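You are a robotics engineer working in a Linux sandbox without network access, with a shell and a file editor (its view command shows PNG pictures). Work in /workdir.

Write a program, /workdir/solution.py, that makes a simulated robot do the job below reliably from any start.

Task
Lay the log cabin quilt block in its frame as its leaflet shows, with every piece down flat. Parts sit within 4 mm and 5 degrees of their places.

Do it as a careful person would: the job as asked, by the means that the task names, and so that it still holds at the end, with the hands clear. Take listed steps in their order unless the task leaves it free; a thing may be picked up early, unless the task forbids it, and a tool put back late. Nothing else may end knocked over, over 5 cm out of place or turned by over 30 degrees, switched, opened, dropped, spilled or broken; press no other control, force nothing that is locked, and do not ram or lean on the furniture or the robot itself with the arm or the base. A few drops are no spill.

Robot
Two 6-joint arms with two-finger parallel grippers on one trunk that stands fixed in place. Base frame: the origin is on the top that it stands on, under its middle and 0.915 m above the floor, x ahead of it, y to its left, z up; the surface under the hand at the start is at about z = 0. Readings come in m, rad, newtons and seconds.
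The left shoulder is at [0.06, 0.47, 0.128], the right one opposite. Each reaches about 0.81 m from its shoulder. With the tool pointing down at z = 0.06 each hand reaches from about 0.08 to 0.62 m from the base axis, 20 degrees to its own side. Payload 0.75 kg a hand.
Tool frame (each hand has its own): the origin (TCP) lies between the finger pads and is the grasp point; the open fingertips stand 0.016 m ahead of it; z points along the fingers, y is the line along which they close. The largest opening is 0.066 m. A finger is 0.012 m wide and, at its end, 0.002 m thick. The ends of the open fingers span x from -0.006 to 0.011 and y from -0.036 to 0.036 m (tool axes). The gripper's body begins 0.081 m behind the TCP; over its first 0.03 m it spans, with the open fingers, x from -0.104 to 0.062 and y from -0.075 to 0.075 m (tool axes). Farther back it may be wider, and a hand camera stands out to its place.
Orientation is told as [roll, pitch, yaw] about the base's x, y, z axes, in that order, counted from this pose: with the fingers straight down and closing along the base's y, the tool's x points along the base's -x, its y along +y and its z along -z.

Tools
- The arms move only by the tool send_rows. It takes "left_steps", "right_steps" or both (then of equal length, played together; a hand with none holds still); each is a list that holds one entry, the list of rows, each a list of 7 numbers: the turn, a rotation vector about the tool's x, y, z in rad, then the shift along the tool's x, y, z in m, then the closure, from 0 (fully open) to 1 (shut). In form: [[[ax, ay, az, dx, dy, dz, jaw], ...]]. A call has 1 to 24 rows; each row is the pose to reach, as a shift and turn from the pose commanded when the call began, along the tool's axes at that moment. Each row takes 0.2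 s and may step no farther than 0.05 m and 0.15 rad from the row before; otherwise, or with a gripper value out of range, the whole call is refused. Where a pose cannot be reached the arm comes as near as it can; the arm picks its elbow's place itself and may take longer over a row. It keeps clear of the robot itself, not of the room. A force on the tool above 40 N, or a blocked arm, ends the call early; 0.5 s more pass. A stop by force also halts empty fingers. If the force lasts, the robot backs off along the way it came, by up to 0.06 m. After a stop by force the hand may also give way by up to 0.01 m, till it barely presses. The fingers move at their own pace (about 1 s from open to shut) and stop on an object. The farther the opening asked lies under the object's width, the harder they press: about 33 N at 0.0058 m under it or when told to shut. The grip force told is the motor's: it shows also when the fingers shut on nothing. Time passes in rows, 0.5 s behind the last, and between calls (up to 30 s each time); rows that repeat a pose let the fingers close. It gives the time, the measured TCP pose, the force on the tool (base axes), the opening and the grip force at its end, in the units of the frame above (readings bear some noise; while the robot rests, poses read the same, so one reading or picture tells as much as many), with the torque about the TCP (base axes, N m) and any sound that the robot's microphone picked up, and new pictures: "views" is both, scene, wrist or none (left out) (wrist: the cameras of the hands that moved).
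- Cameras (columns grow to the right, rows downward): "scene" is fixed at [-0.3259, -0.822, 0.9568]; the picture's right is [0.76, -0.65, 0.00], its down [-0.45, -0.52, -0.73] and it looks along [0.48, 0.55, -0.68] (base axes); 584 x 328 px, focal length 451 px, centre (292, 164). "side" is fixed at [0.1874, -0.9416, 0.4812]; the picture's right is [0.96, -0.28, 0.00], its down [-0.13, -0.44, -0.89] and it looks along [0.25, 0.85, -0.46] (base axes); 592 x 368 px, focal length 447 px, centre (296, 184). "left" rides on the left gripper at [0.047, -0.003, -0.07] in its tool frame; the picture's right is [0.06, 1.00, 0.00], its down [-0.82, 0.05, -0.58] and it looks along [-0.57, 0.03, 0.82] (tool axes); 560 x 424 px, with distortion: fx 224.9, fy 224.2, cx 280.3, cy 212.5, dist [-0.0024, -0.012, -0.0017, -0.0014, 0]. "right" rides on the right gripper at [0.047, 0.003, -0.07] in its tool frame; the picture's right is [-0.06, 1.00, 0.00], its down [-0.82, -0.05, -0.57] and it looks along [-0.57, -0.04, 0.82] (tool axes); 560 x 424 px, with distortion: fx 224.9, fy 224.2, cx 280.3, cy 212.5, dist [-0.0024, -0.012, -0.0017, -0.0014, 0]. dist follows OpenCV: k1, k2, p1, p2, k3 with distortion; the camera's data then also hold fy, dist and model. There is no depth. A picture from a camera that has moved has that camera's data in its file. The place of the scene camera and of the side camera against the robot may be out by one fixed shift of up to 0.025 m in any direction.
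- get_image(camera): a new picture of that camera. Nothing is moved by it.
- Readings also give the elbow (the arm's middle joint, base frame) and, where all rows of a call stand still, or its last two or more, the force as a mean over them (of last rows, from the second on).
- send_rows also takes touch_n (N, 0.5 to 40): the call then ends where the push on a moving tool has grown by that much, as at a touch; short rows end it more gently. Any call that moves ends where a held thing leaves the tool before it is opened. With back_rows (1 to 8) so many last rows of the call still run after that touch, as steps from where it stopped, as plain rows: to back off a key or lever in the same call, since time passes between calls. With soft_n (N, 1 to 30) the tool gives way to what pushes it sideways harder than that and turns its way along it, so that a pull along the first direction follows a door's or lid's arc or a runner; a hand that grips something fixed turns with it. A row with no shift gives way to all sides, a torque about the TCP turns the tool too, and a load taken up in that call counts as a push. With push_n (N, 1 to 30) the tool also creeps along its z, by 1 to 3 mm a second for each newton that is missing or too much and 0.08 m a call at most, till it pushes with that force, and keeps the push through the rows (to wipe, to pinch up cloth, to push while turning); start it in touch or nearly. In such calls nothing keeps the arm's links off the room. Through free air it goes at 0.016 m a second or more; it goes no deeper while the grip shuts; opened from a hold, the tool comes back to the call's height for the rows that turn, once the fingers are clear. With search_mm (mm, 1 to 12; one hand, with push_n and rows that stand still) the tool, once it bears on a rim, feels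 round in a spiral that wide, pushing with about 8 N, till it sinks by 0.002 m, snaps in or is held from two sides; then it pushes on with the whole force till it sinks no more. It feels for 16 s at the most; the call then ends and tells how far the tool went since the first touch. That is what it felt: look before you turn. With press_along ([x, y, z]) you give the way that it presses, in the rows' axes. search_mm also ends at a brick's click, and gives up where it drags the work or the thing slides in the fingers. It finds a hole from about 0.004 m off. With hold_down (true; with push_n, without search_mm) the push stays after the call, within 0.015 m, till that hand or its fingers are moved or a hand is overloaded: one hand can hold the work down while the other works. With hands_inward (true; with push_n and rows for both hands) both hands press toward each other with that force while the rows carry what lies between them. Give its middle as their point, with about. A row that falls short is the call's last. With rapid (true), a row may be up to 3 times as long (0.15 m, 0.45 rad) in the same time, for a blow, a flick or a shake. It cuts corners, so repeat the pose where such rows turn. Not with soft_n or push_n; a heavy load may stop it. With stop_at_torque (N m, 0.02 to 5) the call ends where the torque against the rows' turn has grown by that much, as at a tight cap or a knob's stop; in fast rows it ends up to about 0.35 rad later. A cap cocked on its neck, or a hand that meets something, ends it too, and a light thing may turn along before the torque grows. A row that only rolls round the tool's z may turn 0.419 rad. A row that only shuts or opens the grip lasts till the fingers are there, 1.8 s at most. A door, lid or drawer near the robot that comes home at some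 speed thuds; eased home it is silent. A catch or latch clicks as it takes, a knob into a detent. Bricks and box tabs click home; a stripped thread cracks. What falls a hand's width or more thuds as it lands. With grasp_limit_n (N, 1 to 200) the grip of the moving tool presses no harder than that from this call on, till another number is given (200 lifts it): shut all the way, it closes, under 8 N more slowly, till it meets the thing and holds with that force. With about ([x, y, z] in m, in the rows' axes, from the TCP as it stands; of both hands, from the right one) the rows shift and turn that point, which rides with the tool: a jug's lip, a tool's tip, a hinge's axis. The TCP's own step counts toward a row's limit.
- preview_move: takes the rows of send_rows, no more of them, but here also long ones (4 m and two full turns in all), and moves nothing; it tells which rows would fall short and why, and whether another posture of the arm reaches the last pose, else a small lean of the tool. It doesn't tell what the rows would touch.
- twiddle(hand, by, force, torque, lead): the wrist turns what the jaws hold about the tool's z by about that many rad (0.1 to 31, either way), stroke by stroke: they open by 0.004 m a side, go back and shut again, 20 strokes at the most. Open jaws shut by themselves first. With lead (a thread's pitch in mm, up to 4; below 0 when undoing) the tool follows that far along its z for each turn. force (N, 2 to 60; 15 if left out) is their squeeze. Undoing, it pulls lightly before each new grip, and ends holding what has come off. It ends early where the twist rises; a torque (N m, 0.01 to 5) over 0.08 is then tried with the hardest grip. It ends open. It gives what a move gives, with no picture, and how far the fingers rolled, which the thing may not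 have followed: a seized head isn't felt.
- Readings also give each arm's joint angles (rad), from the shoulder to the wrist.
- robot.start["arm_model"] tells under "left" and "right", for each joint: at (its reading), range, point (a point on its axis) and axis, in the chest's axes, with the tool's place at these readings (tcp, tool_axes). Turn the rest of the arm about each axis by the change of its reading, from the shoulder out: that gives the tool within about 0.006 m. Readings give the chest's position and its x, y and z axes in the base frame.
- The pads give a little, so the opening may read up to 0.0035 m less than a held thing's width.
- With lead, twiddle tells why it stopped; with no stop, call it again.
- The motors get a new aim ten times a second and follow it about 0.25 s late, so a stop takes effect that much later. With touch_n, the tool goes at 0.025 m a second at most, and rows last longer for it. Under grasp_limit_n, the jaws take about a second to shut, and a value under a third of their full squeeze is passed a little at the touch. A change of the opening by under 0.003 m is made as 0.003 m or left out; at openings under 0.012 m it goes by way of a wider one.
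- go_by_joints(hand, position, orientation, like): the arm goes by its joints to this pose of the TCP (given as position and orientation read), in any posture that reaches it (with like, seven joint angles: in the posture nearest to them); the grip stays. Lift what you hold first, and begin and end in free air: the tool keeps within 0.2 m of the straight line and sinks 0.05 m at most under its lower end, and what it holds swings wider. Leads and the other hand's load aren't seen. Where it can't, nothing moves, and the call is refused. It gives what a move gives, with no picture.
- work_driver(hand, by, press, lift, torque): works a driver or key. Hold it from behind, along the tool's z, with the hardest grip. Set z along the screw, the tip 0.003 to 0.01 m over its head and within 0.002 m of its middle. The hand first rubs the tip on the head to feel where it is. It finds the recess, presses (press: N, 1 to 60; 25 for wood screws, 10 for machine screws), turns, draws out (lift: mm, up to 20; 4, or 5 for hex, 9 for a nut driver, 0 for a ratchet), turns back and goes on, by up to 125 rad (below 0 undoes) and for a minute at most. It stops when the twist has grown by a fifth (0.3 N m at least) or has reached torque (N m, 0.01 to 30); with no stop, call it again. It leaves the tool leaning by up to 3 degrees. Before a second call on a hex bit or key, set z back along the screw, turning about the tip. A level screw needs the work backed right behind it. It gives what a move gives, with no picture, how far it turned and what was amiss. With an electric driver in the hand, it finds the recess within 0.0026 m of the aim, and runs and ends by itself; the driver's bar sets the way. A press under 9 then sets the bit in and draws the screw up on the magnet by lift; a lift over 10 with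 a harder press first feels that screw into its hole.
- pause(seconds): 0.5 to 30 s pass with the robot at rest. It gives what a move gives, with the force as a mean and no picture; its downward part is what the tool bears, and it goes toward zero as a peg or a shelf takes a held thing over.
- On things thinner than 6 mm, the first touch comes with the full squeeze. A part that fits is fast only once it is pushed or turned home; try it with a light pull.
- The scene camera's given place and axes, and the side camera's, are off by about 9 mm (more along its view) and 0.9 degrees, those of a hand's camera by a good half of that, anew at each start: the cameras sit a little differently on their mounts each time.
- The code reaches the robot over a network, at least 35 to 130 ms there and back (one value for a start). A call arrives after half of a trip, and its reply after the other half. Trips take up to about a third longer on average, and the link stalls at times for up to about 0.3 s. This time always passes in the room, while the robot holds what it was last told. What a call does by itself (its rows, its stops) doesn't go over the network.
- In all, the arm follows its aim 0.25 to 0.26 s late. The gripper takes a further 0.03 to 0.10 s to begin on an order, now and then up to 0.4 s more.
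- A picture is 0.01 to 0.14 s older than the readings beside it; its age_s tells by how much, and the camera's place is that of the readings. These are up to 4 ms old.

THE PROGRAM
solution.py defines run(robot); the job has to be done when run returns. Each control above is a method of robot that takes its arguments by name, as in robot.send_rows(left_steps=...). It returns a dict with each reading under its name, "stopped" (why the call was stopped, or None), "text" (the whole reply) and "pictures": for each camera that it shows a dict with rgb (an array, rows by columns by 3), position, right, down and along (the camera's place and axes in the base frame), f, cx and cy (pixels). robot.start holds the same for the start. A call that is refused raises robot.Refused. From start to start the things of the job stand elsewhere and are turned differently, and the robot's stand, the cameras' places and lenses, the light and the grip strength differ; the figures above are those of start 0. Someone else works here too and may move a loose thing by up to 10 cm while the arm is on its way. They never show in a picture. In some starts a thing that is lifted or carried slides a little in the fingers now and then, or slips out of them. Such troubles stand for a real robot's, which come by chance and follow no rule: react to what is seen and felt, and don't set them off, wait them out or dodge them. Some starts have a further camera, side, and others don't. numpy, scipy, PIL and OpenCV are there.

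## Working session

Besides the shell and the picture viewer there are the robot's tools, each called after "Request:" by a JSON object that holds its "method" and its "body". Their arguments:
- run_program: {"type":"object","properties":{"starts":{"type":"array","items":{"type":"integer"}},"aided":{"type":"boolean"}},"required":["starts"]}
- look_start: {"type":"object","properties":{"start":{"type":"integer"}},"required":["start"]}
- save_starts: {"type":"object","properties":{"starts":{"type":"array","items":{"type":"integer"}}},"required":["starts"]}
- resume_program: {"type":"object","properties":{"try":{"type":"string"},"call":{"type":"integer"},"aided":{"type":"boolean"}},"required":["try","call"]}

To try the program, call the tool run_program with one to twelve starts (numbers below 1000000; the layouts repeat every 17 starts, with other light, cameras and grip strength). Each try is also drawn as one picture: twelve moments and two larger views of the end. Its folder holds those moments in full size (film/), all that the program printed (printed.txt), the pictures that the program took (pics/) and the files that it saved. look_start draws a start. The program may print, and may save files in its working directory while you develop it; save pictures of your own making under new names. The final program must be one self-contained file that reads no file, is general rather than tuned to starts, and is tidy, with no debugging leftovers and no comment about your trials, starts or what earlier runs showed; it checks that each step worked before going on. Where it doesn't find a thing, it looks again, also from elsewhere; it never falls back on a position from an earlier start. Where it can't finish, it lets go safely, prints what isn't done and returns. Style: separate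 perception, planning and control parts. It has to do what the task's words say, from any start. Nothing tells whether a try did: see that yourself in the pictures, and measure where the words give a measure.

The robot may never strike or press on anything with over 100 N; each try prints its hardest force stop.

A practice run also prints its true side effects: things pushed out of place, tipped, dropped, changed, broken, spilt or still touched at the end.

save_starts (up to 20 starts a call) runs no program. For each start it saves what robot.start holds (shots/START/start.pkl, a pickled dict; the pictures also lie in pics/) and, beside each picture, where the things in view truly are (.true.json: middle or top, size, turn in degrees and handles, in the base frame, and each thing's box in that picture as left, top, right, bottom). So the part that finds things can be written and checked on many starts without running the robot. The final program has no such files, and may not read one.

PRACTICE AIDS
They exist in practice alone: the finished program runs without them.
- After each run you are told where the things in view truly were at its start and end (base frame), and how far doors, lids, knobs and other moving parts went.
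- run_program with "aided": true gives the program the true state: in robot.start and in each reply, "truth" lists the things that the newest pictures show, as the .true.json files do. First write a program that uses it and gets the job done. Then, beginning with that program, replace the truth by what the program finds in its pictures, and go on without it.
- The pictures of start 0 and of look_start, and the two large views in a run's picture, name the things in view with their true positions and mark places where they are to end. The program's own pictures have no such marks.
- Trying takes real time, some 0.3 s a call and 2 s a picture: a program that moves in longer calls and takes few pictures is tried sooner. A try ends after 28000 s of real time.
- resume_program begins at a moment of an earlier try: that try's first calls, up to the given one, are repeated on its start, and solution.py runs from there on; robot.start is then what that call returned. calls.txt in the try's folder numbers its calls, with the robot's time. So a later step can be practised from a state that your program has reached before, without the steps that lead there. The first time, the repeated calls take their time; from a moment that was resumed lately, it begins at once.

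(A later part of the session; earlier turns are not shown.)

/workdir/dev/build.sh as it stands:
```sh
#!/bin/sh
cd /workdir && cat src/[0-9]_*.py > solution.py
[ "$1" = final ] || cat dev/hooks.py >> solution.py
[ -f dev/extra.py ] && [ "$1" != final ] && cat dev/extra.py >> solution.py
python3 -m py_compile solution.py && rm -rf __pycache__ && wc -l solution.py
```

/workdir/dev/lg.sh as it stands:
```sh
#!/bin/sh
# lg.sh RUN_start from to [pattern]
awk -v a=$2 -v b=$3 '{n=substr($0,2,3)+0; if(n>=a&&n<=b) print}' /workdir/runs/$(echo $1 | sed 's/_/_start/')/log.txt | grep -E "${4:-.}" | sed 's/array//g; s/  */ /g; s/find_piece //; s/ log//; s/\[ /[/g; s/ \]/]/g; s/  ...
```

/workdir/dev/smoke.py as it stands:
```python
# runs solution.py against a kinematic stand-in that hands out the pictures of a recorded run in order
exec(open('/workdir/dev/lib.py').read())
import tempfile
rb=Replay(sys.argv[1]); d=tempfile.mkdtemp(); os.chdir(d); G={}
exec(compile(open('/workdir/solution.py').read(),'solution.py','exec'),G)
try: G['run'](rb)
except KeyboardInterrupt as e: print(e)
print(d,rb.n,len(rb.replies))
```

```bash
cd /workdir && sleep 20; cat /tmp/a.txt; W=170 dev/lg.sh 032_72 195 275 "" | head -120
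```

```text
032_start62 38 long blue log merit -28 room -2.4 op 30 depth 6.0 way [ 1.798 11.864  0.   ] [226. 207.  13.   0.  -0.  -9.] 1.4s
032_start62 52 long blue log merit -29 room -2.5 op 30 depth 6.0 way [ 1.802 11.864  0.   ] [227. 206.  12.   0.  -0.  -9.] 1.5s
032_start62 68 long blue log merit -31 room -3.5 op 40 depth 9.0 way [ 1.614 11.891 -0.   ] [227. 202.  13.  -0.   0.  -8.] 1.5s
032_start62 84 long blue log merit -36 room -4.2 op 40 depth 9.0 way [ -1.566 -11.897  -0.   ] [228. 194.  13.   0.   0.  -7.] 1.5s
032_start62 100 long blue log merit 17 room 0.8 op 40 depth 9.0 way None [228. 189.  13.  -0.   0.  -8.] 0.4s
032_start62 129 short blue log merit 24 room 2.5 op 30 depth 9.0 way None [220. 119.  10.   0.   0.  -6.] 0.4s
032_start62 8 picks
032_start65 37 long blue log merit 29 room 2.5 op 40 depth 9.0 way None [249. 266.  13.  -0.  -0. -10.] 0.3s
032_start65 17 picks
028_start43 424 short yellow log merit 9 room -0.5 op 40 depth 6.0 way None [ 265. -263.   11.    1.   -0.    2.] 0.4s
028_start43 30 picks
028_start54 37 long blue log merit 2 room 2.5 op 40 depth 9.0 way None [238. 164.  17.  41.  -0.  12.] 0.4s
028_start54 25 picks
[195 370] move r [330. -493.7 90.2] 9 miss [-0.1 -0.2 0. 0.1 -0. -0.1] calls 1 op 40.3
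[196 370] follow long purple True L424 e0.95 c0.99 ends[1.0, 1.0] rel [0.5 -1.8 -1.5 0. 0. -0.1] chi 0.8 at [378.4 -483.9 14.2] 9.4
[197 373] move r [378.4 -483.9 51.7] 9 miss [-0.4 0.2 0.2 -0. 0.3 0.1] calls 1 op 40.3
[198 373] print long purple top [0.97] [-0.7 0. 0.6 0. 0.1 -0.]
[199 376] move r [377.8 -483.9 31.3] 9 miss [0.1 -0.2 -0.2 -0. 0.2 -0.] calls 1 op 40.3
[201 380] REPLY stopped in row 9 (right hand): the held thing left the tool; the commanded pose is now the measured one ['t: 380.2', "right joints allow a turn about the 
[201 380] PRINT Mishap: the right arm stopped: stopped in row 9 (right hand): the held thing left the tool; the commanded pose is now the measured one.
[202 381] GIVE_UP_HOLD
[203 382] SEARCH long purple
[204 385] move r [340. -481.8 180.] 0 miss [-0.8 0.4 -0.7 -0.1 -0. 0.1] calls 1 op 66.1
[205 385] find_on_tray e2 long cream True (([382.7, -299.5, 18.2]), ([0., 0., 9.4]), 0)
[205 385] find_anyhow e0 long purple True (([380.3, -484., 14.6]), ([0.5, -2.8, 9.5]), 1)
[206 398] move r [331.3 -492.2 92.1] 9 miss [-0. -0.2 1. -0. -0.1 -0.1] calls 1 op 66.1
[207 398] find_on_tray e1 long purple True (([379.8, -483.9, 14.4]), ([0., 0., 8.9]), 1)
[207 398] print long purple top [0.98] [0.1 0. -0.1 0. -0.1 -0.]
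[207 398] PICK right long purple
[208 400] move r [330.7 -491.6 91.8] 9 miss [-0.5 0.6 0.1 0. 0. -0.1] calls 1 op 40.9
[209 400] print long purple top [0.99] [-0.1 0.1 0.1 0.1 0.1 -0.]
[210 403] move r [379.8 -483.9 51.9] 9 miss [-0.4 -0.5 0.5 0. 0.1 -0.2] calls 1 op 40.9
[211 403] print long purple top [0.97] [-0.8 -0.3 0.1 -0.1 0.1 -0.]
[212 405] move r [379. -484.2 31.1] 9 miss [0.2 -0.4 0.5 0.1 0.3 -0.1] calls 1 op 40.9
[214 409] move r [380.1 -484.5 91.] 9 miss [-0.1 -0.2 -1. 0. 0.2 0.2] calls 1 op 23.5
[214 409] INSERT right long purple
[214 409] FORCED DROP mid long purple
[215 412] move r [348. -403.5 101.] 6 miss [-0.5 -0.2 0.9 0.1 0. 0.1] calls 1 op 23.5
[217 414] PRINT Mishap: forced drop.
[218 414] GIVE_UP_HOLD
[219 416] SEARCH long purple
[220 418] move r [313.5 -403.8 180.] 0 miss [-0.9 -0.2 -1.6 -0.1 0.2 -0.] calls 1 op 65.5
[221 418] find_on_tray e2 long yellow True (([368.3, -362.5, 15.7]), ([0., 0., 9.3]), 0)
[221 418] find_on_tray e2 red hearth square True (([247.1, -507.2, 21.2]), ([0., 0., -80.7]), 0)
[221 418] find_anyhow e0 long purple True (([349.6, -402.9, 14.9]), ([1.5, 0.5, 10.3]), 1)
[222 434] move r [300.7 -411.7 92.4] 10 miss [-0.2 -0.1 0.5 0.1 0.1 0.] calls 1 op 65.5
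[223 434] find_on_tray e1 long purple True (([349.7, -403.2, 15.1]), ([0., 0., 9.8]), 1)
[223 434] print long purple top [0.98] [0.1 -0.1 -0.7 0. 0. -0.2]
[223 434] PICK right long purple
[224 437] move r [300.8 -411.6 91.9] 10 miss [-0.4 -0.5 0. 0.2 0.2 0.1] calls 1 op 40.3
[225 437] print long purple top [0.98] [-0. 0.1 0.2 0.1 0. 0.1]
[226 439] move r [349.7 -403.2 52.3] 10 miss [-1.2 -0.5 0.6 -0. -0.1 -0.1] calls 1 op 40.3
[227 439] print long purple top [0.97] [-1. -0.1 0.3 0.2 0.4 -0.1]
[229 442] REPLY stopped in row 6 (right hand): the force on the tool passed its limit at 61 N (the readings are from after the stop); the commanded pose is now the measur
[229 442] PRINT Mishap: the right arm stopped: stopped in row 6 (right hand): the force on the tool passed its limit at 61 N (the readings are from after the stop); the c
[231 446] SEARCH long purple
[232 448] move r [319.1 -403.4 180.] 0 miss [-0.4 -0.3 -1.5 0. -0. 0.2] calls 1 op 66.1
[233 448] find_on_tray e2 long yellow True (([368.2, -362.3, 15.2]), ([0., 0., 9.3]), 0)
[233 448] find_on_tray e2 red hearth square True (([246.7, -507.3, 20.9]), ([0., 0., -80.4]), 0)
[233 448] find_anyhow e0 long purple True (([350.2, -405.7, 13.4]), ([-13.3, -0.5, 9.8]), 1)
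[234 463] move r [301.2 -414.2 90.9] 10 miss [-0.2 -0.1 1.1 0. -0.1 0.] calls 1 op 66.1
[235 463] find_on_tray e1 long purple True (([241.8, -322.7, 14.5]), ([0., 0., 9.4]), 1)
[235 463] print long purple top [0.02, 0.55] [13.4 2.9 -5.1 0.1 -3.3 -0.5]
[235 463] PICK right long purple
[236 468] move r [205.3 -325.4 88.] 9 miss [-0.1 -1.2 0.3 0.1 -0. 0.] calls 1 op 40.9
[237 468] print long purple top [0.01, 0.44] None
[237 468] follow long purple False L437 e0.74 c0.79 ends[1.0, 0.0] rel [8.2 5.8 1.7 -0. -0. -0.4] chi 2.8 at [247.6 -324.2 7.3] 9.4
[237 468] PRINT Mishap: the long purple is not where it was.
[237 468] SEARCH long purple
[238 472] move r [224.5 -317.7 180.] 0 miss [-0.1 -0.3 -0.9 -0.2 0.1 -0.1] calls 1 op 66.1
[239 472] find_on_tray e2 short purple True (([254.1, -322.7, 15.2]), ([0., 0., 9.4]), 0)
[239 472] find_on_tray e2 short green True (([238.9, -383.9, 18.9]), ([0., 0., 13.2]), 0)
[239 472] find_on_tray e2 long cream True (([383.5, -301.3, 19.]), ([0., 0., 9.7]), 0)
[239 472] find_anyhow e0 long purple True (([350.3, -404.3, 14.8]), ([0.1, 0.2, 9.7]), 1)
[240 493] move r [301.3 -412.6 92.3] 10 miss [-0.2 -0.9 0.2 -0. 0. -0.1] calls 1 op 66.1
[241 493] find_on_tray e1 long purple True (([241.8, -322.9, 14.1]), ([0., 0., 9.5]), 1)
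[241 493] print long purple top [0.02, 0.55] [13.2 2.6 -4.7 0.2 -3.2 -0.4]
[241 493] PICK right long purple
[242 498] move r [205.3 -325.9 88.] 9 miss [0.1 -1.3 -0.2 -0. 0.1 0.1] calls 1 op 40.9
[243 498] print long purple top [0.01, 0.43] None
[243 498] follow long purple False L438 e0.76 c0.77 ends[1.0, 0.0] rel [8. 4.9 1.3 -0. -0. -0.3] chi 2.6 at [247.5 -323.9 7.7] 9.4
[243 498] PRINT Mishap: the long purple is not where it was.
[243 498] SEARCH long purple
[244 502] move r [224.4 -318.1 180.] 0 miss [-0. -0. -0.2 -0.2 0.1 -0.1] calls 1 op 66.1
[245 502] find_on_tray e2 short purple True (([253.9, -322.6, 14.9]), ([0., 0., 9.6]), 0)
[245 502] find_on_tray e2 short green True (([238.7, -383.6, 19.]), ([0., 0., 13.2]), 0)
[245 502] find_anyhow e0 long purple True (([350.2, -404.1, 14.3]), ([0.2, 0.1, 9.8]), 1)
[246 521] move r [301.2 -412.5 91.8] 10 miss [-0.2 -0.1 0. -0.2 0. -0.3] calls 1 op 66.1
[247 521] find_on_tray e1 long purple True (([241.8, -322.7, 13.7]), ([0., 0., 9.4]), 1)
[247 521] print long purple top [0.02, 0.56] [13.2 2.6 -4.7 0.2 -3.3 -0.5]
[247 521] PICK right long purple
[248 526] move r [205.3 -325.7 88.] 9 miss [-0.5 -0.7 -0.8 -0.1 0. 0.1] calls 1 op 40.9
[249 526] print long purple top [0.02, 0.43] None
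[249 526] follow long purple False L438 e0.74 c0.78 ends[1.0, 0.0] rel [8. 5.4 1.3 -0. -0. -0.5] chi 2.7 at [247.6 -324.1 7.3] 9.5
[249 526] PRINT Mishap: the long purple is not where it was.
[249 526] SEARCH long purple
[250 530] move r [224.4 -318. 180.] 0 miss [-0.5 -1.1 -0.6 -0.1 0.1 0.] calls 1 op 66.1
[251 530] find_on_tray e2 short purple True (([358.7, -401.4, 17.8]), ([0., 0., 10.1]), 0)
[251 530] find_on_tray e2 short green True (([238.9, -384., 19.1]), ([0., 0., 13.3]), 0)
[251 530] find_anyhow e0 long purple True (([350.5, -404.4, 14.4]), ([0.5, 0.1, 9.7]), 1)
[252 548] move r [301.4 -412.8 91.9] 10 miss [-0.4 -0.2 0.2 0.2 -0. 0.1] calls 1 op 66.1
[253 548] find_on_tray e1 long purple True (([241.7, -322.6, 14.1]), ([0., 0., 9.5]), 1)
[253 548] print long purple top [0.03, 0.55] None
[253 548] print long purple top [0.03, 0.24] None
[253 548] find_anyhow e1 long purple True (([350.1, -403.1, 14.2]), ([0.1, -0.8, 9.8]), 1)
[253 548] print long purple top [0.98] [-0.4 -0. 0.4 0. 0.8 -0.1]
[253 548] PICK right long purple
[254 562] move r [300.7 -411.5 92.1] 10 miss [0.7 -1.1 0.4 0.1 -0.1 0.] calls 1 op 40.9
[255 562] print long purple top [0.98] [0.3 -0.3 -0.2 -0.2 -0.1 -0.]
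[256 564] move r [349.9 -403.4 52.1] 10 miss [0.1 0.3 0.2 0.1 0.1 0.] calls 1 op 40.9
[257 564] print long purple top [0.97] [-1. 0.4 0.4 0.4 0.5 -0.1]
[259 568] REPLY stopped in row 6 (right hand): the force on the tool passed its limit at 60 N (the readings are from after the stop); the commanded pose is now the measur
[259 568] PRINT Mishap: the right arm stopped: stopped in row 6 (right hand): the force on the tool passed its limit at 60 N (the readings are from after the stop); the c
[261 571] SEARCH long purple
[262 573] move r [319.4 -403.2 180.] 0 miss [0.2 -0.1 -1. -0.1 0.1 0.1] calls 1 op 66.1
[263 573] find_on_tray e2 long yellow True (([368.5, -362.4, 15.2]), ([0., 0., 9.2]), 0)
[263 573] find_on_tray e2 red hearth square True (([247., -507.5, 20.5]), ([0., 0., -80.2]), 0)
[263 573] find_anyhow e0 long purple True (([349.5, -403.6, 15.1]), ([0.2, 1.2, 10.4]), '', 'SIDE', 1)
[264 588] move r [300.6 -412.6 93.4] 10 miss [-0. -0.4 0.5 0.1 0. -0.1] calls 1 op 66.1
[265 588] find_on_tray e1 long purple True (([241.6, -323., 14.2]), ([0., 0., 9.5]), 1)
[265 588] print long purple top [0.04, 0.54] None
[265 588] print long purple top [0.04, 0.2] None
[265 588] find_anyhow e1 long purple True (([350.4, -403.4, 14.1]), ([-0.4, -0.8, 9.8]), 1)
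[265 588] print long purple top [0.98] [-0.5 0. 0.6 0.4 0.9 -0.1]
[265 588] PICK right long purple
[266 603] move r [300.9 -411.8 92.2] 10 miss [-0.3 -0.6 -0.2 0.1 0.1 -0.] calls 1 op 40.9
[267 603] print long purple top [0.98] [-0.1 0.1 -0.3 -0. -0. -0.]
[268 605] move r [349.7 -403.2 52.2] 10 miss [-0.2 -0.4 0.3 -0. -0.1 -0.] calls 1 op 40.9
[269 605] print long purple top [0.97] [-0.7 -0.2 0.4 0.2 0.4 -0.1]
[271 609] REPLY stopped in row 6 (right hand): the force on the tool passed its limit at 60 N (the readings are from after the stop); the commanded pose is now the measur
[271 609] PRINT Mishap: the right arm stopped: stopped in row 6 (right hand): the force on the tool passed its limit at 60 N (the readings are from after the stop); the c
[271 609] PRINT Not done, as the right arm stopped: stopped in row 6 (right hand): the force on the tool passed its limit at 60 N (the readings are from after the stop); 
[274 615] move r [240. -370. 300.] 0 miss [0.4 -0.2 -0.1 0.1 0. 0.1] calls 1 op 30.0
```

```bash
cd /workdir && export OMP_NUM_THREADS=1 && dev/build.sh && python3 dev/smoke.py 032_start61 2>&1 | tail -5; cat $(ls -dt /tmp/tmp*/ | head -1)log.txt | tail -22 | cut -c1-170
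```

```text
2138 solution.py
diverged at 29
/tmp/tmpfs8v22sg 29 583
[ 16    35]   move l [190.  50. 250.] 0 miss [ 0.5  0.1 -1.   0.2  0.   0.2] calls 1 op 65.5
[ 17    35]   follow frame True L1045 e0.99 c0.85 ends[1.0, 1.0] rel [ 3.1  2.8  1.7 -0.2  1.3  2.4] chi 1.2 at [215.6 -62.1   0. ] -0.9
[ 17    35]   find_frame True ['L1045 e0.99 c0.85 ends[1.0, 1.0]'] (array([215.6, -62.1]), np.float64(-0.9))
[ 18    39]   move l [200. 220. 300.] 0 miss [ 1.   1.1 -0.3 -0.1  0.   0.1] calls 1 op 65.5
[ 19    39]   find_piece find_on_tray {'ends': 2} long blue log True (array([262. , 324.5,  12.3]), array([ 0. ,  0. , -9.4]), '', '', 0)
[ 19    39]   find_piece find_on_tray {'ends': 2} short blue log True (array([221.2, 148. ,  11.1]), array([ 0. ,  0. , -9.3]), '', '', 0)
[ 19    39]   find_piece find_on_tray {'ends': 2} long pink log True (array([252.5, 204. ,  12.2]), array([ 0. ,  0. , -9.3]), '', '', 0)
[ 19    39]   find_piece find_on_tray {'ends': 2} short pink log True (array([292. , 258.2,  12.9]), array([ 0. ,  0. , -9.3]), '', '', 0)
[ 19    39]   find_piece find_on_tray {'ends': 2} short cream log True (array([161.4, 279.4,  23.2]), array([ 0. ,  0. , -9.4]), '', '', 0)
[ 19    39] PICK left long blue log
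[ 20    46]   move l [188.3 336.7  88. ] -9 miss [ 0.6  0.8 -0.1  0.4  0.  -0. ] calls 1 op 40.5
[ 21    46]   follow long blue log True L520 e0.95 c1.00 ends[0.88, 1.0] rel [ 2.3  0.8  0.  -0.   0.1  0. ] chi 0.5 at [259.3 324.6  12.5] -8.8
[ 22    48]   move l [259.3 324.6  46. ] -9 miss [-0.1  0.5 -0.3  0.1 -0.1  0.2] calls 1 op 40.5
[ 23    48]   print long blue log top [0.98] [-0.5  0.7  0.4 -0.  -0.  -0.1]
[ 23    48] REACH_DOWN left long blue log
[ 24    50]   move l [258.9 325.4  40.6] -9 miss [  0.9  -0.6 -13.8   0.1   0.1   0.1] calls 1 op 40.5
[ 25    52]   move l [258.9 325.4  27.6] -9 miss [ 0.9 -0.6 -0.7  0.2  0.1  0.1] calls 1 op 23.3
[ 27    57]   move l [259.9 325.3  83.5] -9 miss [ -56.7 -178.8   19.     1.1   11.     5. ] calls 1 op 23.3
[ 27    57] INSERT left long blue log
[ 27    57] FORCED DROP mid long blue log
[ 28    58]   move l [180.2  73.  109.3] -2 miss [23.4 73.3 -6.6 -0.5 -4.5 -2.2] calls 1 op 32.3
[ 29    59] cpu 20
```

Request:
{"method": "run_program", "body": {"starts": [62,65,67,72,73,74,75,76,77,78,79,80]}}

```text
start 62: the program ran to its end; ended at 412 s after 149 calls; force stops 0; side effects: none; picture: runs/033_start62/film.png
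truly, at the start (base frame, m): quilt block frame middle [0.226, -0.076, 0.012], turned -93.0 degrees; long blue log middle [0.252, 0.3, 0.013], turned -5.0 degrees; short blue log middle [0.223, 0.122, 0.013], turned -5.0 degrees; long pink log middle [0.251, 0.18, 0.013], turned -5.0 degrees; short pink log middle [0.286, 0.237, 0.013], turned -5.0 degrees; long purple log middle [0.393, -0.462, 0.017], turned 23.0 degrees; short purple log middle [0.235, -0.333, 0.017], turned 23.0 degrees; long yellow log middle [0.356, -0.347, 0.017], turned 23.0 degrees; short yellow log middle [0.269, -0.449, 0.017], turned 23.0 degrees; long green log middle [0.391, -0.398, 0.021], turned 23.0 degrees; short green log middle [0.235, -0.398, 0.021], turned 23.0 degrees; long cream log middle [0.355, -0.282, 0.021], turned 23.0 degrees; short cream log middle [0.155, 0.249, 0.021], turned -5.0 degrees; red hearth square middle [0.271, -0.514, 0.025], turned 23.0 degrees; short log tray middle [0.32, -0.398, 0.007], turned -67.0 degrees; long log tray middle [0.243, 0.208, 0.007], turned -95.0 degrees
truly, at the end (base frame, m): quilt block frame middle [0.226, -0.076, 0.012], turned -93.0 degrees; long blue log middle [0.23, 0.012, 0.024], turned -3.0 degrees; short blue log middle [0.188, 0.012, 0.039], turned -7.0 degrees; long pink log middle [0.251, 0.18, 0.013], turned -5.0 degrees; short pink log middle [0.287, 0.239, 0.013], turned -4.0 degrees; long purple log middle [0.393, -0.462, 0.017], turned 23.0 degrees; short purple log middle [0.235, -0.333, 0.017], turned 23.0 degrees; long yellow log middle [0.356, -0.347, 0.017], turned 23.0 degrees; short yellow log middle [0.269, -0.449, 0.017], turned 23.0 degrees; long green log middle [0.391, -0.398, 0.021], turned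 23.0 degrees; short green log middle [0.235, -0.398, 0.021], turned 23.0 degrees; long cream log middle [0.355, -0.282, 0.021], turned 23.0 degrees; short cream log middle [0.157, 0.277, 0.017], turned -5.0 degrees; red hearth square middle [0.271, -0.514, 0.025], turned 23.0 degrees; long log tray middle [0.243, 0.208, 0.007], turned -95.0 degrees; short log tray middle [0.32, -0.398, 0.007], turned -67.0 degrees
truly, parts that move: first island drawer slides from 0 (shut) to 400 (open) mm: 0 at the start, 0 to 0 on the way, 0 at the end
Mishap: the long blue log is not where it was.
Mishap: forced drop.
Mishap: the long blue log is not in the fingers.
Mishap: the long blue log is not in the fingers.
Mishap: forced drop.
Not done, as the short blue log is not to be found.  Not laid: short blue log, long pink log, short pink log, long purple log, short purple log, long yellow log, short yellow log, long green log, short green log, long cream log, short cream log, red hearth square.

start 65: the program ran to its end; ended at 835 s after 459 calls; force stops 0; side effects: none; picture: runs/033_start65/film.png
truly, at the start (base frame, m): quilt block frame middle [0.247, -0.1, 0.012], turned 169.0 degrees; long blue log middle [0.255, 0.301, 0.013], turned -11.0 degrees; short blue log middle [0.21, 0.127, 0.013], turned -11.0 degrees; long pink log middle [0.243, 0.182, 0.013], turned -11.0 degrees; short pink log middle [0.283, 0.235, 0.013], turned -11.0 degrees; long purple log middle [0.382, -0.486, 0.017], turned 7.0 degrees; short purple log middle [0.265, -0.319, 0.017], turned 7.0 degrees; long yellow log middle [0.377, -0.365, 0.017], turned 7.0 degrees; short yellow log middle [0.266, -0.439, 0.017], turned 7.0 degrees; long green log middle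 [0.397, -0.423, 0.021], turned 7.0 degrees; short green log middle [0.247, -0.381, 0.021], turned 7.0 degrees; long cream log middle [0.395, -0.303, 0.021], turned 7.0 degrees; short cream log middle [0.154, 0.26, 0.021], turned -11.0 degrees; red hearth square middle [0.25, -0.502, 0.025], turned 7.0 degrees; sugar packet middle [0.52, 0.031, 0.01], turned -98.0 degrees; cocoa packet middle [0.511, -0.034, 0.01], turned -98.0 degrees
truly, at the end (base frame, m): quilt block frame middle [0.247, -0.099, 0.012], turned 169.0 degrees; long blue log middle [0.264, -0.012, 0.024], turned -11.0 degrees; short blue log middle [0.158, -0.095, 0.024], turned 79.0 degrees; long pink log middle [0.243, -0.188, 0.024], turned -11.0 degrees; short pink log middle [0.334, -0.116, 0.024], turned 79.0 degrees; long purple log middle [0.26, -0.037, 0.028], turned -11.0 degrees; short purple log middle [0.183, -0.098, 0.028], turned 79.0 degrees; long yellow log middle [0.247, -0.164, 0.028], turned -11.0 degrees; short yellow log middle [0.31, -0.112, 0.028], turned 79.0 degrees; long green log middle [0.256, -0.061, 0.032], turned -11.0 degrees; short green log middle [0.206, -0.104, 0.032], turned 79.0 degrees; long cream log middle [0.252, -0.14, 0.032], turned -11.0 degrees; short cream log middle [0.286, -0.107, 0.032], turned 79.0 degrees; red hearth square middle [0.248, -0.099, 0.036], turned -11.0 degrees; long log tray middle [0.238, 0.21, 0.007], turned -101.0 degrees; short log tray middle [0.329, -0.405, 0.007], turned -83.0 degrees
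truly, parts that move: first island drawer slides from 0 (shut) to 400 (open) mm: 0 at the start, 0 to 0 on the way, 0 at the end; second island drawer slides from 0 (shut) to 400 (open) mm: 0 at the start, 0 to 0 on the way, 0 at the end
Mishap: forced drop.
Mishap: forced drop.
Mishap: forced drop.
Mishap: forced drop.
The quilt block is laid.

start 67: the program ran to its end; ended at 1299 s after 619 calls; force stops 0; side effects: none; picture: runs/033_start67/film.png
truly, at the start (base frame, m): quilt block frame middle [0.217, -0.081, 0.012], turned -99.0 degrees; long blue log middle [0.232, 0.321, 0.013], turned 14.0 degrees; short blue log middle [0.264, 0.143, 0.013], turned 14.0 degrees; long pink log middle [0.271, 0.207, 0.013], turned 14.0 degrees; short pink log middle [0.286, 0.272, 0.013], turned 14.0 degrees; long purple log middle [0.385, -0.48, 0.017], turned 8.0 degrees; short purple log middle [0.264, -0.316, 0.017], turned 8.0 degrees; long yellow log middle [0.378, -0.36, 0.017], turned 8.0 degrees; short yellow log middle [0.269, -0.436, 0.017], turned 8.0 degrees; long green log middle [0.399, -0.417, 0.021], turned 8.0 degrees; short green log middle [0.248, -0.379, 0.021], turned 8.0 degrees; long cream log middle [0.394, -0.297, 0.021], turned 8.0 degrees; short cream log middle [0.157, 0.241, 0.021], turned 14.0 degrees; red hearth square middle [0.254, -0.499, 0.025], turned 8.0 degrees; sugar packet middle [0.52, 0.031, 0.01], turned -98.0 degrees; cocoa packet middle [0.511, -0.034, 0.01], turned -98.0 degrees
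truly, at the end (base frame, m): 
Mishap: forced drop.
Mishap: forced drop.
Mishap: forced drop.
Mishap: forced drop.
Mishap: forced drop.
The quilt block is laid.

start 72: the program ran to its end; ended at 988 s after 523 calls; force stops 0; side effects: none; picture: runs/033_start72/film.png
truly, at the start (base frame, m): quilt block frame middle [0.244, -0.083, 0.012], turned -96.0 degrees; long blue log middle [0.267, 0.321, 0.013], turned 0.0 degrees; short blue log middle [0.256, 0.141, 0.013], turned 0.0 degrees; long pink log middle [0.278, 0.201, 0.013], turned 0.0 degrees; short pink log middle [0.308, 0.261, 0.013], turned 0.0 degrees; long purple log middle [0.383, -0.482, 0.017], turned 10.0 degrees; short purple log middle [0.258, -0.321, 0.017], turned 10.0 degrees; long yellow log middle [0.373, -0.362, 0.017], turned 10.0 degrees; short yellow log middle [0.266, -0.442, 0.017], turned 10.0 degrees; long green log middle [0.396, -0.419, 0.021], turned 10.0 degrees; short green log middle [0.244, -0.384, 0.021], turned 10.0 degrees; long cream log middle [0.387, -0.299, 0.021], turned 10.0 degrees; short cream log middle [0.176, 0.26, 0.021], turned 0.0 degrees; red hearth square middle [0.252, -0.505, 0.025], turned 10.0 degrees; sugar packet middle [0.52, 0.031, 0.01], turned -98.0 degrees; mint tea packet middle [0.529, 0.1, 0.01], turned -98.0 degrees
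truly, at the end (base frame, m): quilt block frame middle [0.244, -0.083, 0.012], turned -97.0 degrees; long blue log middle [0.255, 0.005, 0.024], turned -7.0 degrees; short blue log middle [0.155, -0.084, 0.024], turned 83.0 degrees; long pink log middle [0.247, -0.172, 0.024], turned -7.0 degrees; short pink log middle [0.332, -0.093, 0.024], turned 83.0 degrees; long purple log middle [0.251, -0.02, 0.028], turned -7.0 degrees; short purple log middle [0.179, -0.088, 0.028], turned 83.0 degrees; long yellow log middle [0.249, -0.148, 0.028], turned -7.0 degrees; short yellow log middle [0.308, -0.09, 0.028], turned 83.0 degrees; long green log middle [0.249, -0.044, 0.032], turned -7.0 degrees; short green log middle [0.204, -0.091, 0.032], turned 83.0 degrees; long cream log middle [0.252, -0.123, 0.032], turned -7.0 degrees; short cream log middle [0.283, -0.088, 0.032], turned 83.0 degrees; red hearth square middle [0.244, -0.085, 0.036], turned -7.0 degrees; long log tray middle [0.268, 0.228, 0.007], turned -90.0 degrees; short log tray middle [0.326, -0.404, 0.007], turned -80.0 degrees
truly, parts that move: first island drawer slides from 0 (shut) to 400 (open) mm: 0 at the start, 0 to 0 on the way, 0 at the end; second island drawer slides from 0 (shut) to 400 (open) mm: 0 at the start, 0 to 0 on the way, 0 at the end
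Mishap: forced drop.
Mishap: forced drop.
Mishap: forced drop.
Mishap: forced drop.
Mishap: forced drop.
The quilt block is laid.

start 73: the program ran to its end; ended at 1147 s after 515 calls; force stops 0; side effects: none; picture: runs/033_start73/film.png
truly, at the start (base frame, m): quilt block frame middle [0.27, -0.075, 0.012], turned -89.0 degrees; long blue log middle [0.237, 0.292, 0.013], turned 3.0 degrees; short blue log middle [0.234, 0.111, 0.013], turned 3.0 degrees; long pink log middle [0.253, 0.173, 0.013], turned 3.0 degrees; short pink log middle [0.28, 0.234, 0.013], turned 3.0 degrees; long purple log middle [0.387, -0.445, 0.017], turned 1.0 degrees; short purple log middle [0.286, -0.267, 0.017], turned 1.0 degrees; long yellow log middle [0.394, -0.324, 0.017], turned 1.0 degrees; short yellow log middle [0.276, -0.387, 0.017], turned 1.0 degrees; long green log middle [0.408, -0.384, 0.021], turned 1.0 degrees; short green log middle [0.263, -0.328, 0.021], turned 1.0 degrees; long cream log middle [0.417, -0.264, 0.021], turned 1.0 degrees; short cream log middle [0.148, 0.227, 0.021], turned 3.0 degrees; red hearth square middle [0.254, -0.448, 0.025], turned 1.0 degrees; sugar packet middle [0.52, 0.031, 0.01], turned -98.0 degrees; mint tea packet middle [0.529, 0.1, 0.01], turned -98.0 degrees
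truly, at the end (base frame, m): quilt block frame middle [0.27, -0.075, 0.012], turned -89.0 degrees; long blue log middle [0.27, 0.014, 0.024], turned 1.0 degrees; short blue log middle [0.182, -0.088, 0.024], turned 91.0 degrees; long pink log middle [0.285, -0.163, 0.024], turned 1.0 degrees; short pink log middle [0.359, -0.072, 0.024], turned 91.0 degrees; long purple log middle [0.271, -0.011, 0.028], turned 1.0 degrees; short purple log middle [0.207, -0.087, 0.028], turned 91.0 degrees; long yellow log middle [0.284, -0.138, 0.028], turned 1.0 degrees; short yellow log middle [0.334, -0.073, 0.028], turned 91.0 degrees; long green log middle [0.27, -0.035, 0.032], turned 1.0 degrees; short green log middle [0.231, -0.089, 0.032], turned 91.0 degrees; long cream log middle [0.282, -0.114, 0.032], turned 1.0 degrees; short cream log middle [0.148, 0.227, 0.021], turned 3.0 degrees; red hearth square middle [0.254, -0.448, 0.025], turned 1.0 degrees; long log tray middle [0.242, 0.199, 0.007], turned -87.0 degrees; short log tray middle [0.342, -0.359, 0.007], turned -89.0 degrees
Mishap: forced drop.
Mishap: forced drop.
Mishap: forced drop.
Mishap: forced drop.
Not done, as the short cream log is not to be found.  Not laid: short cream log, red hearth square.

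start 74: the program ran to its end; ended at 1475 s after 730 calls; force stops 0; side effects: none; picture: runs/033_start74/film.png
truly, at the start (base frame, m): quilt block frame middle [0.262, -0.09, 0.012], turned 10.0 degrees; long blue log middle [0.275, 0.294, 0.013], turned 1.0 degrees; short blue log middle [0.266, 0.114, 0.013], turned 1.0 degrees; long pink log middle [0.287, 0.174, 0.013], turned 1.0 degrees; short pink log middle [0.316, 0.235, 0.013], turned 1.0 degrees; long purple log middle [0.405, -0.491, 0.017], turned 10.0 degrees; short purple log middle [0.278, -0.331, 0.017], turned 10.0 degrees; long yellow log middle [0.393, -0.371, 0.017], turned 10.0 degrees; short yellow log middle [0.287, -0.452, 0.017], turned 10.0 degrees; long green log middle [0.417, -0.428, 0.021], turned 10.0 degrees; short green log middle [0.264, -0.395, 0.021], turned 10.0 degrees; long cream log middle [0.407, -0.308, 0.021], turned 10.0 degrees; short cream log middle [0.184, 0.232, 0.021], turned 1.0 degrees; red hearth square middle [0.274, -0.515, 0.025], turned 10.0 degrees; long log tray middle [0.276, 0.201, 0.007], turned -89.0 degrees; sugar packet middle [0.52, 0.031, 0.01], turned -98.0 degrees
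truly, at the end (base frame, m): quilt block frame middle [0.258, -0.091, 0.012], turned 11.0 degrees; long blue log middle [0.241, -0.004, 0.024], turned 11.0 degrees; short blue log middle [0.174, -0.12, 0.024], turned 101.0 degrees; long pink log middle [0.287, -0.175, 0.024], turned 11.0 degrees; short pink log middle [0.344, -0.072, 0.024], turned 101.0 degrees; long purple log middle [0.246, -0.028, 0.028], turned 11.0 degrees; short purple log middle [0.198, -0.116, 0.028], turned 101.0 degrees; long yellow log middle [0.283, -0.151, 0.028], turned 11.0 degrees; short yellow log middle [0.32, -0.077, 0.028], turned 101.0 degrees; long green log middle [0.251, -0.052, 0.032], turned 11.0 degrees; short green log middle [0.222, -0.112, 0.032], turned 101.0 degrees; long cream log middle [0.277, -0.127, 0.032], turned 11.0 degrees; short cream log middle [0.297, -0.084, 0.032], turned 101.0 degrees; red hearth square middle [0.257, -0.091, 0.036], turned 11.0 degrees; long log tray middle [0.276, 0.201, 0.007], turned -89.0 degrees; short log tray middle [0.347, -0.41, 0.007], turned -80.0 degrees
truly, parts that move: second island drawer slides from 0 (shut) to 400 (open) mm: 0 at the start, 0 to 0 on the way, 0 at the end
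Mishap: an end of the long blue log is caught on the wall.
Mishap: forced drop.
Mishap: the left arm stopped: stopped in row 11 (left hand): the held thing left the tool; the commanded pose is now the measured one.
Mishap: forced drop.
Mishap: forced drop.
Mishap: the right arm stopped: stopped in row 7 (right hand): the held thing left the tool; the commanded pose is now the measured one.
Mishap: forced drop.
Mishap: the short purple log is not where it was.
Mishap: forced drop.
Mishap: the long yellow log is not in the fingers.
Mishap: forced drop.
The quilt block is laid.

start 75: the program ran to its end; ended at 1162 s after 580 calls; force stops 0; side effects: none; picture: runs/033_start75/film.png
truly, at the start (base frame, m): quilt block frame middle [0.246, -0.075, 0.012], turned -92.0 degrees; long blue log middle [0.278, 0.321, 0.013], turned -5.0 degrees; short blue log middle [0.252, 0.142, 0.013], turned -5.0 degrees; long pink log middle [0.279, 0.2, 0.013], turned -5.0 degrees; short pink log middle [0.314, 0.258, 0.013], turned -5.0 degrees; long purple log middle [0.357, -0.482, 0.017], turned -12.0 degrees; short purple log middle [0.3, -0.286, 0.017], turned -12.0 degrees; long yellow log middle [0.392, -0.366, 0.017], turned -12.0 degrees; short yellow log middle [0.263, -0.401, 0.017], turned -12.0 degrees; long green log middle [0.392, -0.428, 0.021], turned -12.0 degrees; short green log middle [0.263, -0.34, 0.021], turned -12.0 degrees; long cream log middle [0.428, -0.313, 0.021], turned -12.0 degrees; short cream log middle [0.182, 0.268, 0.021], turned -5.0 degrees; red hearth square middle [0.227, -0.455, 0.025], turned -12.0 degrees; long log tray middle [0.271, 0.228, 0.007], turned -95.0 degrees; short log tray middle [0.333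, -0.388, 0.007], turned -102.0 degrees
truly, at the end (base frame, m): quilt block frame middle [0.246, -0.075, 0.012], turned -92.0 degrees; long blue log middle [0.249, 0.013, 0.024], turned -2.0 degrees; short blue log middle [0.157, -0.085, 0.024], turned 88.0 degrees; long pink log middle [0.255, -0.164, 0.024], turned -2.0 degrees; short pink log middle [0.334, -0.077, 0.024], turned 88.0 degrees; long purple log middle [0.249, -0.012, 0.028], turned -2.0 degrees; short purple log middle [0.182, -0.085, 0.028], turned 88.0 degrees; long yellow log middle [0.254, -0.139, 0.028], turned -2.0 degrees; short yellow log middle [0.309, -0.078, 0.028], turned 88.0 degrees; long green log middle [0.248, -0.036, 0.032], turned -2.0 degrees; short green log middle [0.206, -0.087, 0.032], turned 88.0 degrees; long cream log middle [0.257, -0.115, 0.032], turned -2.0 degrees; short cream log middle [0.285, -0.078, 0.032], turned 88.0 degrees; red hearth square middle [0.247, -0.077, 0.036], turned -1.0 degrees; long log tray middle [0.271, 0.228, 0.007], turned -95.0 degrees; short log tray middle [0.333, -0.388, 0.007], turned -102.0 degrees
truly, parts that move: first island drawer slides from 0 (shut) to 400 (open) mm: 0 at the start, 0 to 0 on the way, 0 at the end; second island drawer slides from 0 (shut) to 400 (open) mm: 0 at the start, 0 to 0 on the way, 0 at the end
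Mishap: forced drop.
Mishap: the short purple log is not where it was.
Mishap: forced drop.
Mishap: forced drop.
Mishap: forced drop.
The quilt block is laid.

start 76: the program ran to its end; ended at 1329 s after 663 calls; force stops 0; side effects: none; picture: runs/033_start76/film.png
truly, at the start (base frame, m): quilt block frame middle [0.24, -0.078, 0.012], turned -94.0 degrees; long blue log middle [0.28, 0.31, 0.013], turned 1.0 degrees; short blue log middle [0.272, 0.129, 0.013], turned 1.0 degrees; long pink log middle [0.293, 0.19, 0.013], turned 1.0 degrees; short pink log middle [0.322, 0.251, 0.013], turned 1.0 degrees; long purple log middle [0.394, -0.46, 0.017], turned 18.0 degrees; short purple log middle [0.247, -0.319, 0.017], turned 18.0 degrees; long yellow log middle [0.366, -0.343, 0.017], turned 18.0 degrees; short yellow log middle [0.272, -0.437, 0.017], turned 18.0 degrees; long green log middle [0.397, -0.396, 0.021], turned 18.0 degrees; short green log middle [0.242, -0.384, 0.021], turned 18.0 degrees; long cream log middle [0.371, -0.278, 0.021], turned 18.0 degrees; short cream log middle [0.19, 0.248, 0.021], turned 1.0 degrees; red hearth square middle [0.268, -0.502, 0.025], turned 18.0 degrees; long log tray middle [0.282, 0.217, 0.007], turned -89.0 degrees; sugar packet middle [0.52, 0.031, 0.01], turned -98.0 degrees
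truly, at the end (base frame, m): quilt block frame middle [0.24, -0.077, 0.012], turned -94.0 degrees; long blue log middle [0.247, 0.011, 0.024], turned -4.0 degrees; short blue log middle [0.151, -0.082, 0.024], turned 86.0 degrees; long pink log middle [0.245, -0.166, 0.024], turned -4.0 degrees; short pink log middle [0.328, -0.085, 0.024], turned 86.0 degrees; long purple log middle [0.245, -0.013, 0.028], turned -4.0 degrees; short purple log middle [0.175, -0.085, 0.028], turned -94.0 degrees; long yellow log middle [0.248, -0.141, 0.028], turned -4.0 degrees; short yellow log middle [0.304, -0.082, 0.028], turned -94.0 degrees; long green log middle [0.244, -0.038, 0.032], turned -4.0 degrees; short green log middle [0.2, -0.086, 0.032], turned 86.0 degrees; long cream log middle [0.248, -0.117, 0.032], turned -4.0 degrees; short cream log middle [0.279, -0.08, 0.032], turned 86.0 degrees; red hearth square middle [0.241, -0.077, 0.036], turned -5.0 degrees; long log tray middle [0.282, 0.217, 0.007], turned -89.0 degrees; short log tray middle [0.326, -0.391, 0.007], turned -72.0 degrees
truly, parts that move: first island drawer slides from 0 (shut) to 400 (open) mm: 0 at the start, 0 to 0 on the way, 0 at the end; second island drawer slides from 0 (shut) to 400 (open) mm: 0 at the start, 0 to 0 on the way, 0 at the end
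Mishap: forced drop.
Mishap: forced drop.
Mishap: forced drop.
Mishap: forced drop.
Mishap: forced drop.
Mishap: forced drop.
Mishap: forced drop.
The quilt block is laid.

start 77: the program ran to its end; ended at 854 s after 467 calls; force stops 0; side effects: none; picture: runs/033_start77/film.png
truly, at the start (base frame, m): quilt block frame middle [0.243, -0.129, 0.012], turned 7.0 degrees; long blue log middle [0.246, 0.292, 0.013], turned 1.0 degrees; short blue log middle [0.237, 0.112, 0.013], turned 1.0 degrees; long pink log middle [0.258, 0.172, 0.013], turned 1.0 degrees; short pink log middle [0.287, 0.233, 0.013], turned 1.0 degrees; long purple log middle [0.356, -0.507, 0.017], turned 3.0 degrees; short purple log middle [0.252, -0.332, 0.017], turned 3.0 degrees; long yellow log middle [0.361, -0.387, 0.017], turned 3.0 degrees; short yellow log middle [0.245, -0.452, 0.017], turned 3.0 degrees; long green log middle [0.377, -0.446, 0.021], turned 3.0 degrees; short green log middle [0.23, -0.393, 0.021], turned 3.0 degrees; long cream log middle [0.383, -0.326, 0.021], turned 3.0 degrees; short cream log middle [0.155, 0.23, 0.021], turned 1.0 degrees; red hearth square middle [0.224, -0.513, 0.025], turned 3.0 degrees; short log tray middle [0.31, -0.422, 0.007], turned -87.0 degrees; jar candle middle [0.58, -0.377, 0.073], turned -90.0 degrees
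truly, at the end (base frame, m): quilt block frame middle [0.243, -0.128, 0.012], turned 7.0 degrees; long blue log middle [0.231, -0.04, 0.024], turned 7.0 degrees; short blue log middle [0.157, -0.15, 0.024], turned 97.0 degrees; long pink log middle [0.267, -0.214, 0.024], turned 7.0 degrees; short pink log middle [0.33, -0.117, 0.024], turned 97.0 degrees; long purple log middle [0.236, -0.065, 0.028], turned 7.0 degrees; short purple log middle [0.181, -0.149, 0.028], turned 97.0 degrees; long yellow log middle [0.262, -0.19, 0.028], turned 7.0 degrees; short yellow log middle [0.306, -0.119, 0.028], turned 97.0 degrees; long green log middle [0.238, -0.089, 0.032], turned 7.0 degrees; short green log middle [0.206, -0.145, 0.032], turned 97.0 degrees; long cream log middle [0.259, -0.165, 0.032], turned 7.0 degrees; short cream log middle [0.282, -0.124, 0.032], turned 97.0 degrees; red hearth square middle [0.243, -0.13, 0.036], turned 7.0 degrees; long log tray middle [0.248, 0.199, 0.007], turned -89.0 degrees; short log tray middle [0.31, -0.422, 0.007], turned -87.0 degrees
truly, parts that move: first island drawer slides from 0 (shut) to 400 (open) mm: 0 at the start, 0 to 0 on the way, 0 at the end; second island drawer slides from 0 (shut) to 400 (open) mm: 0 at the start, 0 to 0 on the way, 0 at the end
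Mishap: forced drop.
Mishap: the short blue log does not sit well.
Mishap: forced drop.
Mishap: forced drop.
The quilt block is laid.

start 78: the program ran to its end; ended at 1173 s after 575 calls; force stops 0; side effects: none; picture: runs/033_start78/film.png
truly, at the start (base frame, m): quilt block frame middle [0.219, -0.059, 0.012], turned -179.0 degrees; long blue log middle [0.26, 0.327, 0.013], turned -8.0 degrees; short blue log middle [0.223, 0.15, 0.013], turned -8.0 degrees; long pink log middle [0.253, 0.206, 0.013], turned -8.0 degrees; short pink log middle [0.292, 0.262, 0.013], turned -8.0 degrees; long purple log middle [0.378, -0.422, 0.017], turned 1.0 degrees; short purple log middle [0.28, -0.243, 0.017], turned 1.0 degrees; long yellow log middle [0.387, -0.302, 0.017], turned 1.0 degrees; short yellow log middle [0.268, -0.363, 0.017], turned 1.0 degrees; long green log middle [0.4, -0.362, 0.021], turned 1.0 degrees; short green log middle [0.256, -0.303, 0.021], turned 1.0 degrees; long cream log middle [0.411, -0.242, 0.021], turned 1.0 degrees; short cream log middle [0.161, 0.28, 0.021], turned -8.0 degrees; red hearth square middle [0.245, -0.424, 0.025], turned 1.0 degrees; long log tray middle [0.247, 0.234, 0.007], turned -98.0 degrees; sugar packet middle [0.52, 0.081, 0.01], turned -98.0 degrees
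truly, at the end (base frame, m): quilt block frame middle [0.219, -0.058, 0.012], turned -180.0 degrees; long blue log middle [0.218, 0.03, 0.024], turned 0.0 degrees; short blue log middle [0.131, -0.07, 0.024], turned 90.0 degrees; long pink log middle [0.232, -0.146, 0.024], turned 0.0 degrees; short pink log middle [0.307, -0.057, 0.024], turned 90.0 degrees; long purple log middle [0.219, 0.006, 0.028], turned 0.0 degrees; short purple log middle [0.155, -0.071, 0.028], turned 90.0 degrees; long yellow log middle [0.231, -0.122, 0.028], turned 0.0 degrees; short yellow log middle [0.283, -0.058, 0.028], turned 90.0 degrees; long green log middle [0.218, -0.019, 0.032], turned 0.0 degrees; short green log middle [0.18, -0.071, 0.032], turned 90.0 degrees; long cream log middle [0.23, -0.097, 0.032], turned 0.0 degrees; short cream log middle [0.258, -0.058, 0.032], turned 91.0 degrees; red hearth square middle [0.217, -0.058, 0.036], turned 0.0 degrees; long log tray middle [0.247, 0.234, 0.007], turned -98.0 degrees; short log tray middle [0.334, -0.336, 0.007], turned -89.0 degrees
Mishap: forced drop.
Mishap: forced drop.
Mishap: forced drop.
Mishap: forced drop.
Mishap: forced drop.
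The quilt block is laid.

start 79: the program ran to its end; ended at 455 s after 198 calls; force stops 0; side effects: none; picture: runs/033_start79/film.png
truly, at the start (base frame, m): quilt block frame middle [0.226, -0.076, 0.012], turned -93.0 degrees; long blue log middle [0.252, 0.3, 0.013], turned -5.0 degrees; short blue log middle [0.223, 0.122, 0.013], turned -5.0 degrees; long pink log middle [0.251, 0.18, 0.013], turned -5.0 degrees; short pink log middle [0.286, 0.237, 0.013], turned -5.0 degrees; long purple log middle [0.393, -0.462, 0.017], turned 23.0 degrees; short purple log middle [0.235, -0.333, 0.017], turned 23.0 degrees; long yellow log middle [0.356, -0.347, 0.017], turned 23.0 degrees; short yellow log middle [0.269, -0.449, 0.017], turned 23.0 degrees; long green log middle [0.391, -0.398, 0.021], turned 23.0 degrees; short green log middle [0.235, -0.398, 0.021], turned 23.0 degrees; long cream log middle [0.355, -0.282, 0.021], turned 23.0 degrees; short cream log middle [0.155, 0.249, 0.021], turned -5.0 degrees; red hearth square middle [0.271, -0.514, 0.025], turned 23.0 degrees; sugar packet middle [0.52, 0.031, 0.01], turned -98.0 degrees; long log tray middle [0.243, 0.208, 0.007], turned -95.0 degrees
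truly, at the end (base frame, m): quilt block frame middle [0.226, -0.076, 0.012], turned -93.0 degrees; long blue log middle [0.231, 0.012, 0.024], turned -3.0 degrees; short blue log middle [0.137, -0.083, 0.024], turned 87.0 degrees; long pink log middle [0.184, 0.077, 0.008], turned -6.0 degrees; short pink log middle [0.287, 0.242, 0.013], turned -6.0 degrees; long purple log middle [0.393, -0.462, 0.017], turned 23.0 degrees; short purple log middle [0.235, -0.333, 0.017], turned 23.0 degrees; long yellow log middle [0.356, -0.347, 0.017], turned 23.0 degrees; short yellow log middle [0.269, -0.449, 0.017], turned 23.0 degrees; long green log middle [0.391, -0.398, 0.021], turned 23.0 degrees; short green log middle [0.235, -0.398, 0.021], turned 23.0 degrees; long cream log middle [0.355, -0.282, 0.021], turned 23.0 degrees; short cream log middle [0.156, 0.255, 0.021], turned -6.0 degrees; red hearth square middle [0.271, -0.514, 0.025], turned 23.0 degrees; long log tray middle [0.244, 0.213, 0.007], turned -96.0 degrees; short log tray middle [0.32, -0.398, 0.007], turned -67.0 degrees
truly, parts that move: first island drawer slides from 0 (shut) to 400 (open) mm: 0 at the start, 0 to 0 on the way, 0 at the end; second island drawer slides from 0 (shut) to 400 (open) mm: 0 at the start, 0 to 0 on the way, 0 at the end
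Mishap: forced drop.
Mishap: the fingers do not get down beside the long pink log.
Mishap: the fingers do not get down beside the long pink log.
Mishap: the fingers do not get down beside the long pink log.
Mishap: the fingers do not get down beside the long pink log.
Mishap: the fingers do not get down beside the long pink log.
Mishap: the fingers do not get down beside the long pink log.
Mishap: the fingers do not get down beside the long pink log.
Not done, as the fingers do not get down beside the long pink log.  Not laid: long pink log, short pink log, long purple log, short purple log, long yellow log, short yellow log, long green log, short green log, long cream log, short cream log, red hearth square.

start 80: the program ran to its end; ended at 552 s after 263 calls; force stops 0; side effects: none; picture: runs/033_start80/film.png
truly, at the start (base frame, m): quilt block frame middle [0.283, -0.09, 0.012], turned -101.0 degrees; long blue log middle [0.291, 0.309, 0.013], turned -8.0 degrees; short blue log middle [0.255, 0.132, 0.013], turned -8.0 degrees; long pink log middle [0.285, 0.189, 0.013], turned -8.0 degrees; short pink log middle [0.323, 0.244, 0.013], turned -8.0 degrees; long purple log middle [0.349, -0.489, 0.017], turned -1.0 degrees; short purple log middle [0.256, -0.307, 0.017], turned -1.0 degrees; long yellow log middle [0.361, -0.369, 0.017], turned -1.0 degrees; short yellow log middle [0.241, -0.427, 0.017], turned -1.0 degrees; long green log middle [0.373, -0.429, 0.021], turned -1.0 degrees; short green log middle [0.23, -0.367, 0.021], turned -1.0 degrees; long cream log middle [0.387, -0.309, 0.021], turned -1.0 degrees; short cream log middle [0.192, 0.262, 0.021], turned -8.0 degrees; red hearth square middle [0.216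, -0.487, 0.025], turned -1.0 degrees; long log tray middle [0.279, 0.217, 0.007], turned -98.0 degrees; sugar packet middle [0.52, 0.031, 0.01], turned -98.0 degrees
truly, at the end (base frame, m): quilt block frame middle [0.283, -0.089, 0.012], turned -101.0 degrees; long blue log middle [0.299, -0.002, 0.024], turned -11.0 degrees; short blue log middle [0.194, -0.084, 0.024], turned 79.0 degrees; long pink log middle [0.279, -0.178, 0.024], turned -11.0 degrees; short pink log middle [0.37, -0.105, 0.024], turned 79.0 degrees; long purple log middle [0.295, -0.026, 0.028], turned -11.0 degrees; short purple log middle [0.256, -0.307, 0.017], turned -1.0 degrees; long yellow log middle [0.361, -0.369, 0.017], turned -1.0 degrees; short yellow log middle [0.241, -0.427, 0.017], turned -1.0 degrees; long green log middle [0.373, -0.429, 0.021], turned -1.0 degrees; short green log middle [0.23, -0.367, 0.021], turned -1.0 degrees; long cream log middle [0.387, -0.309, 0.021], turned -1.0 degrees; short cream log middle [0.192, 0.262, 0.021], turned -8.0 degrees; red hearth square middle [0.216, -0.487, 0.025], turned -1.0 degrees; short log tray middle [0.307, -0.401, 0.007], turned -91.0 degrees; long log tray middle [0.279, 0.217, 0.007], turned -98.0 degrees
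truly, parts that move: first island drawer slides from 0 (shut) to 400 (open) mm: 0 at the start, 0 to 0 on the way, 0 at the end; second island drawer slides from 0 (shut) to 400 (open) mm: 0 at the start, 0 to 0 on the way, 0 at the end
Mishap: forced drop.
Mishap: the fingers do not get down beside the long pink log.
Not done, as the short purple log is not to be found.  Not laid: short purple log, long yellow log, short yellow log, long green log, short green log, long cream log, short cream log, red hearth square.
```

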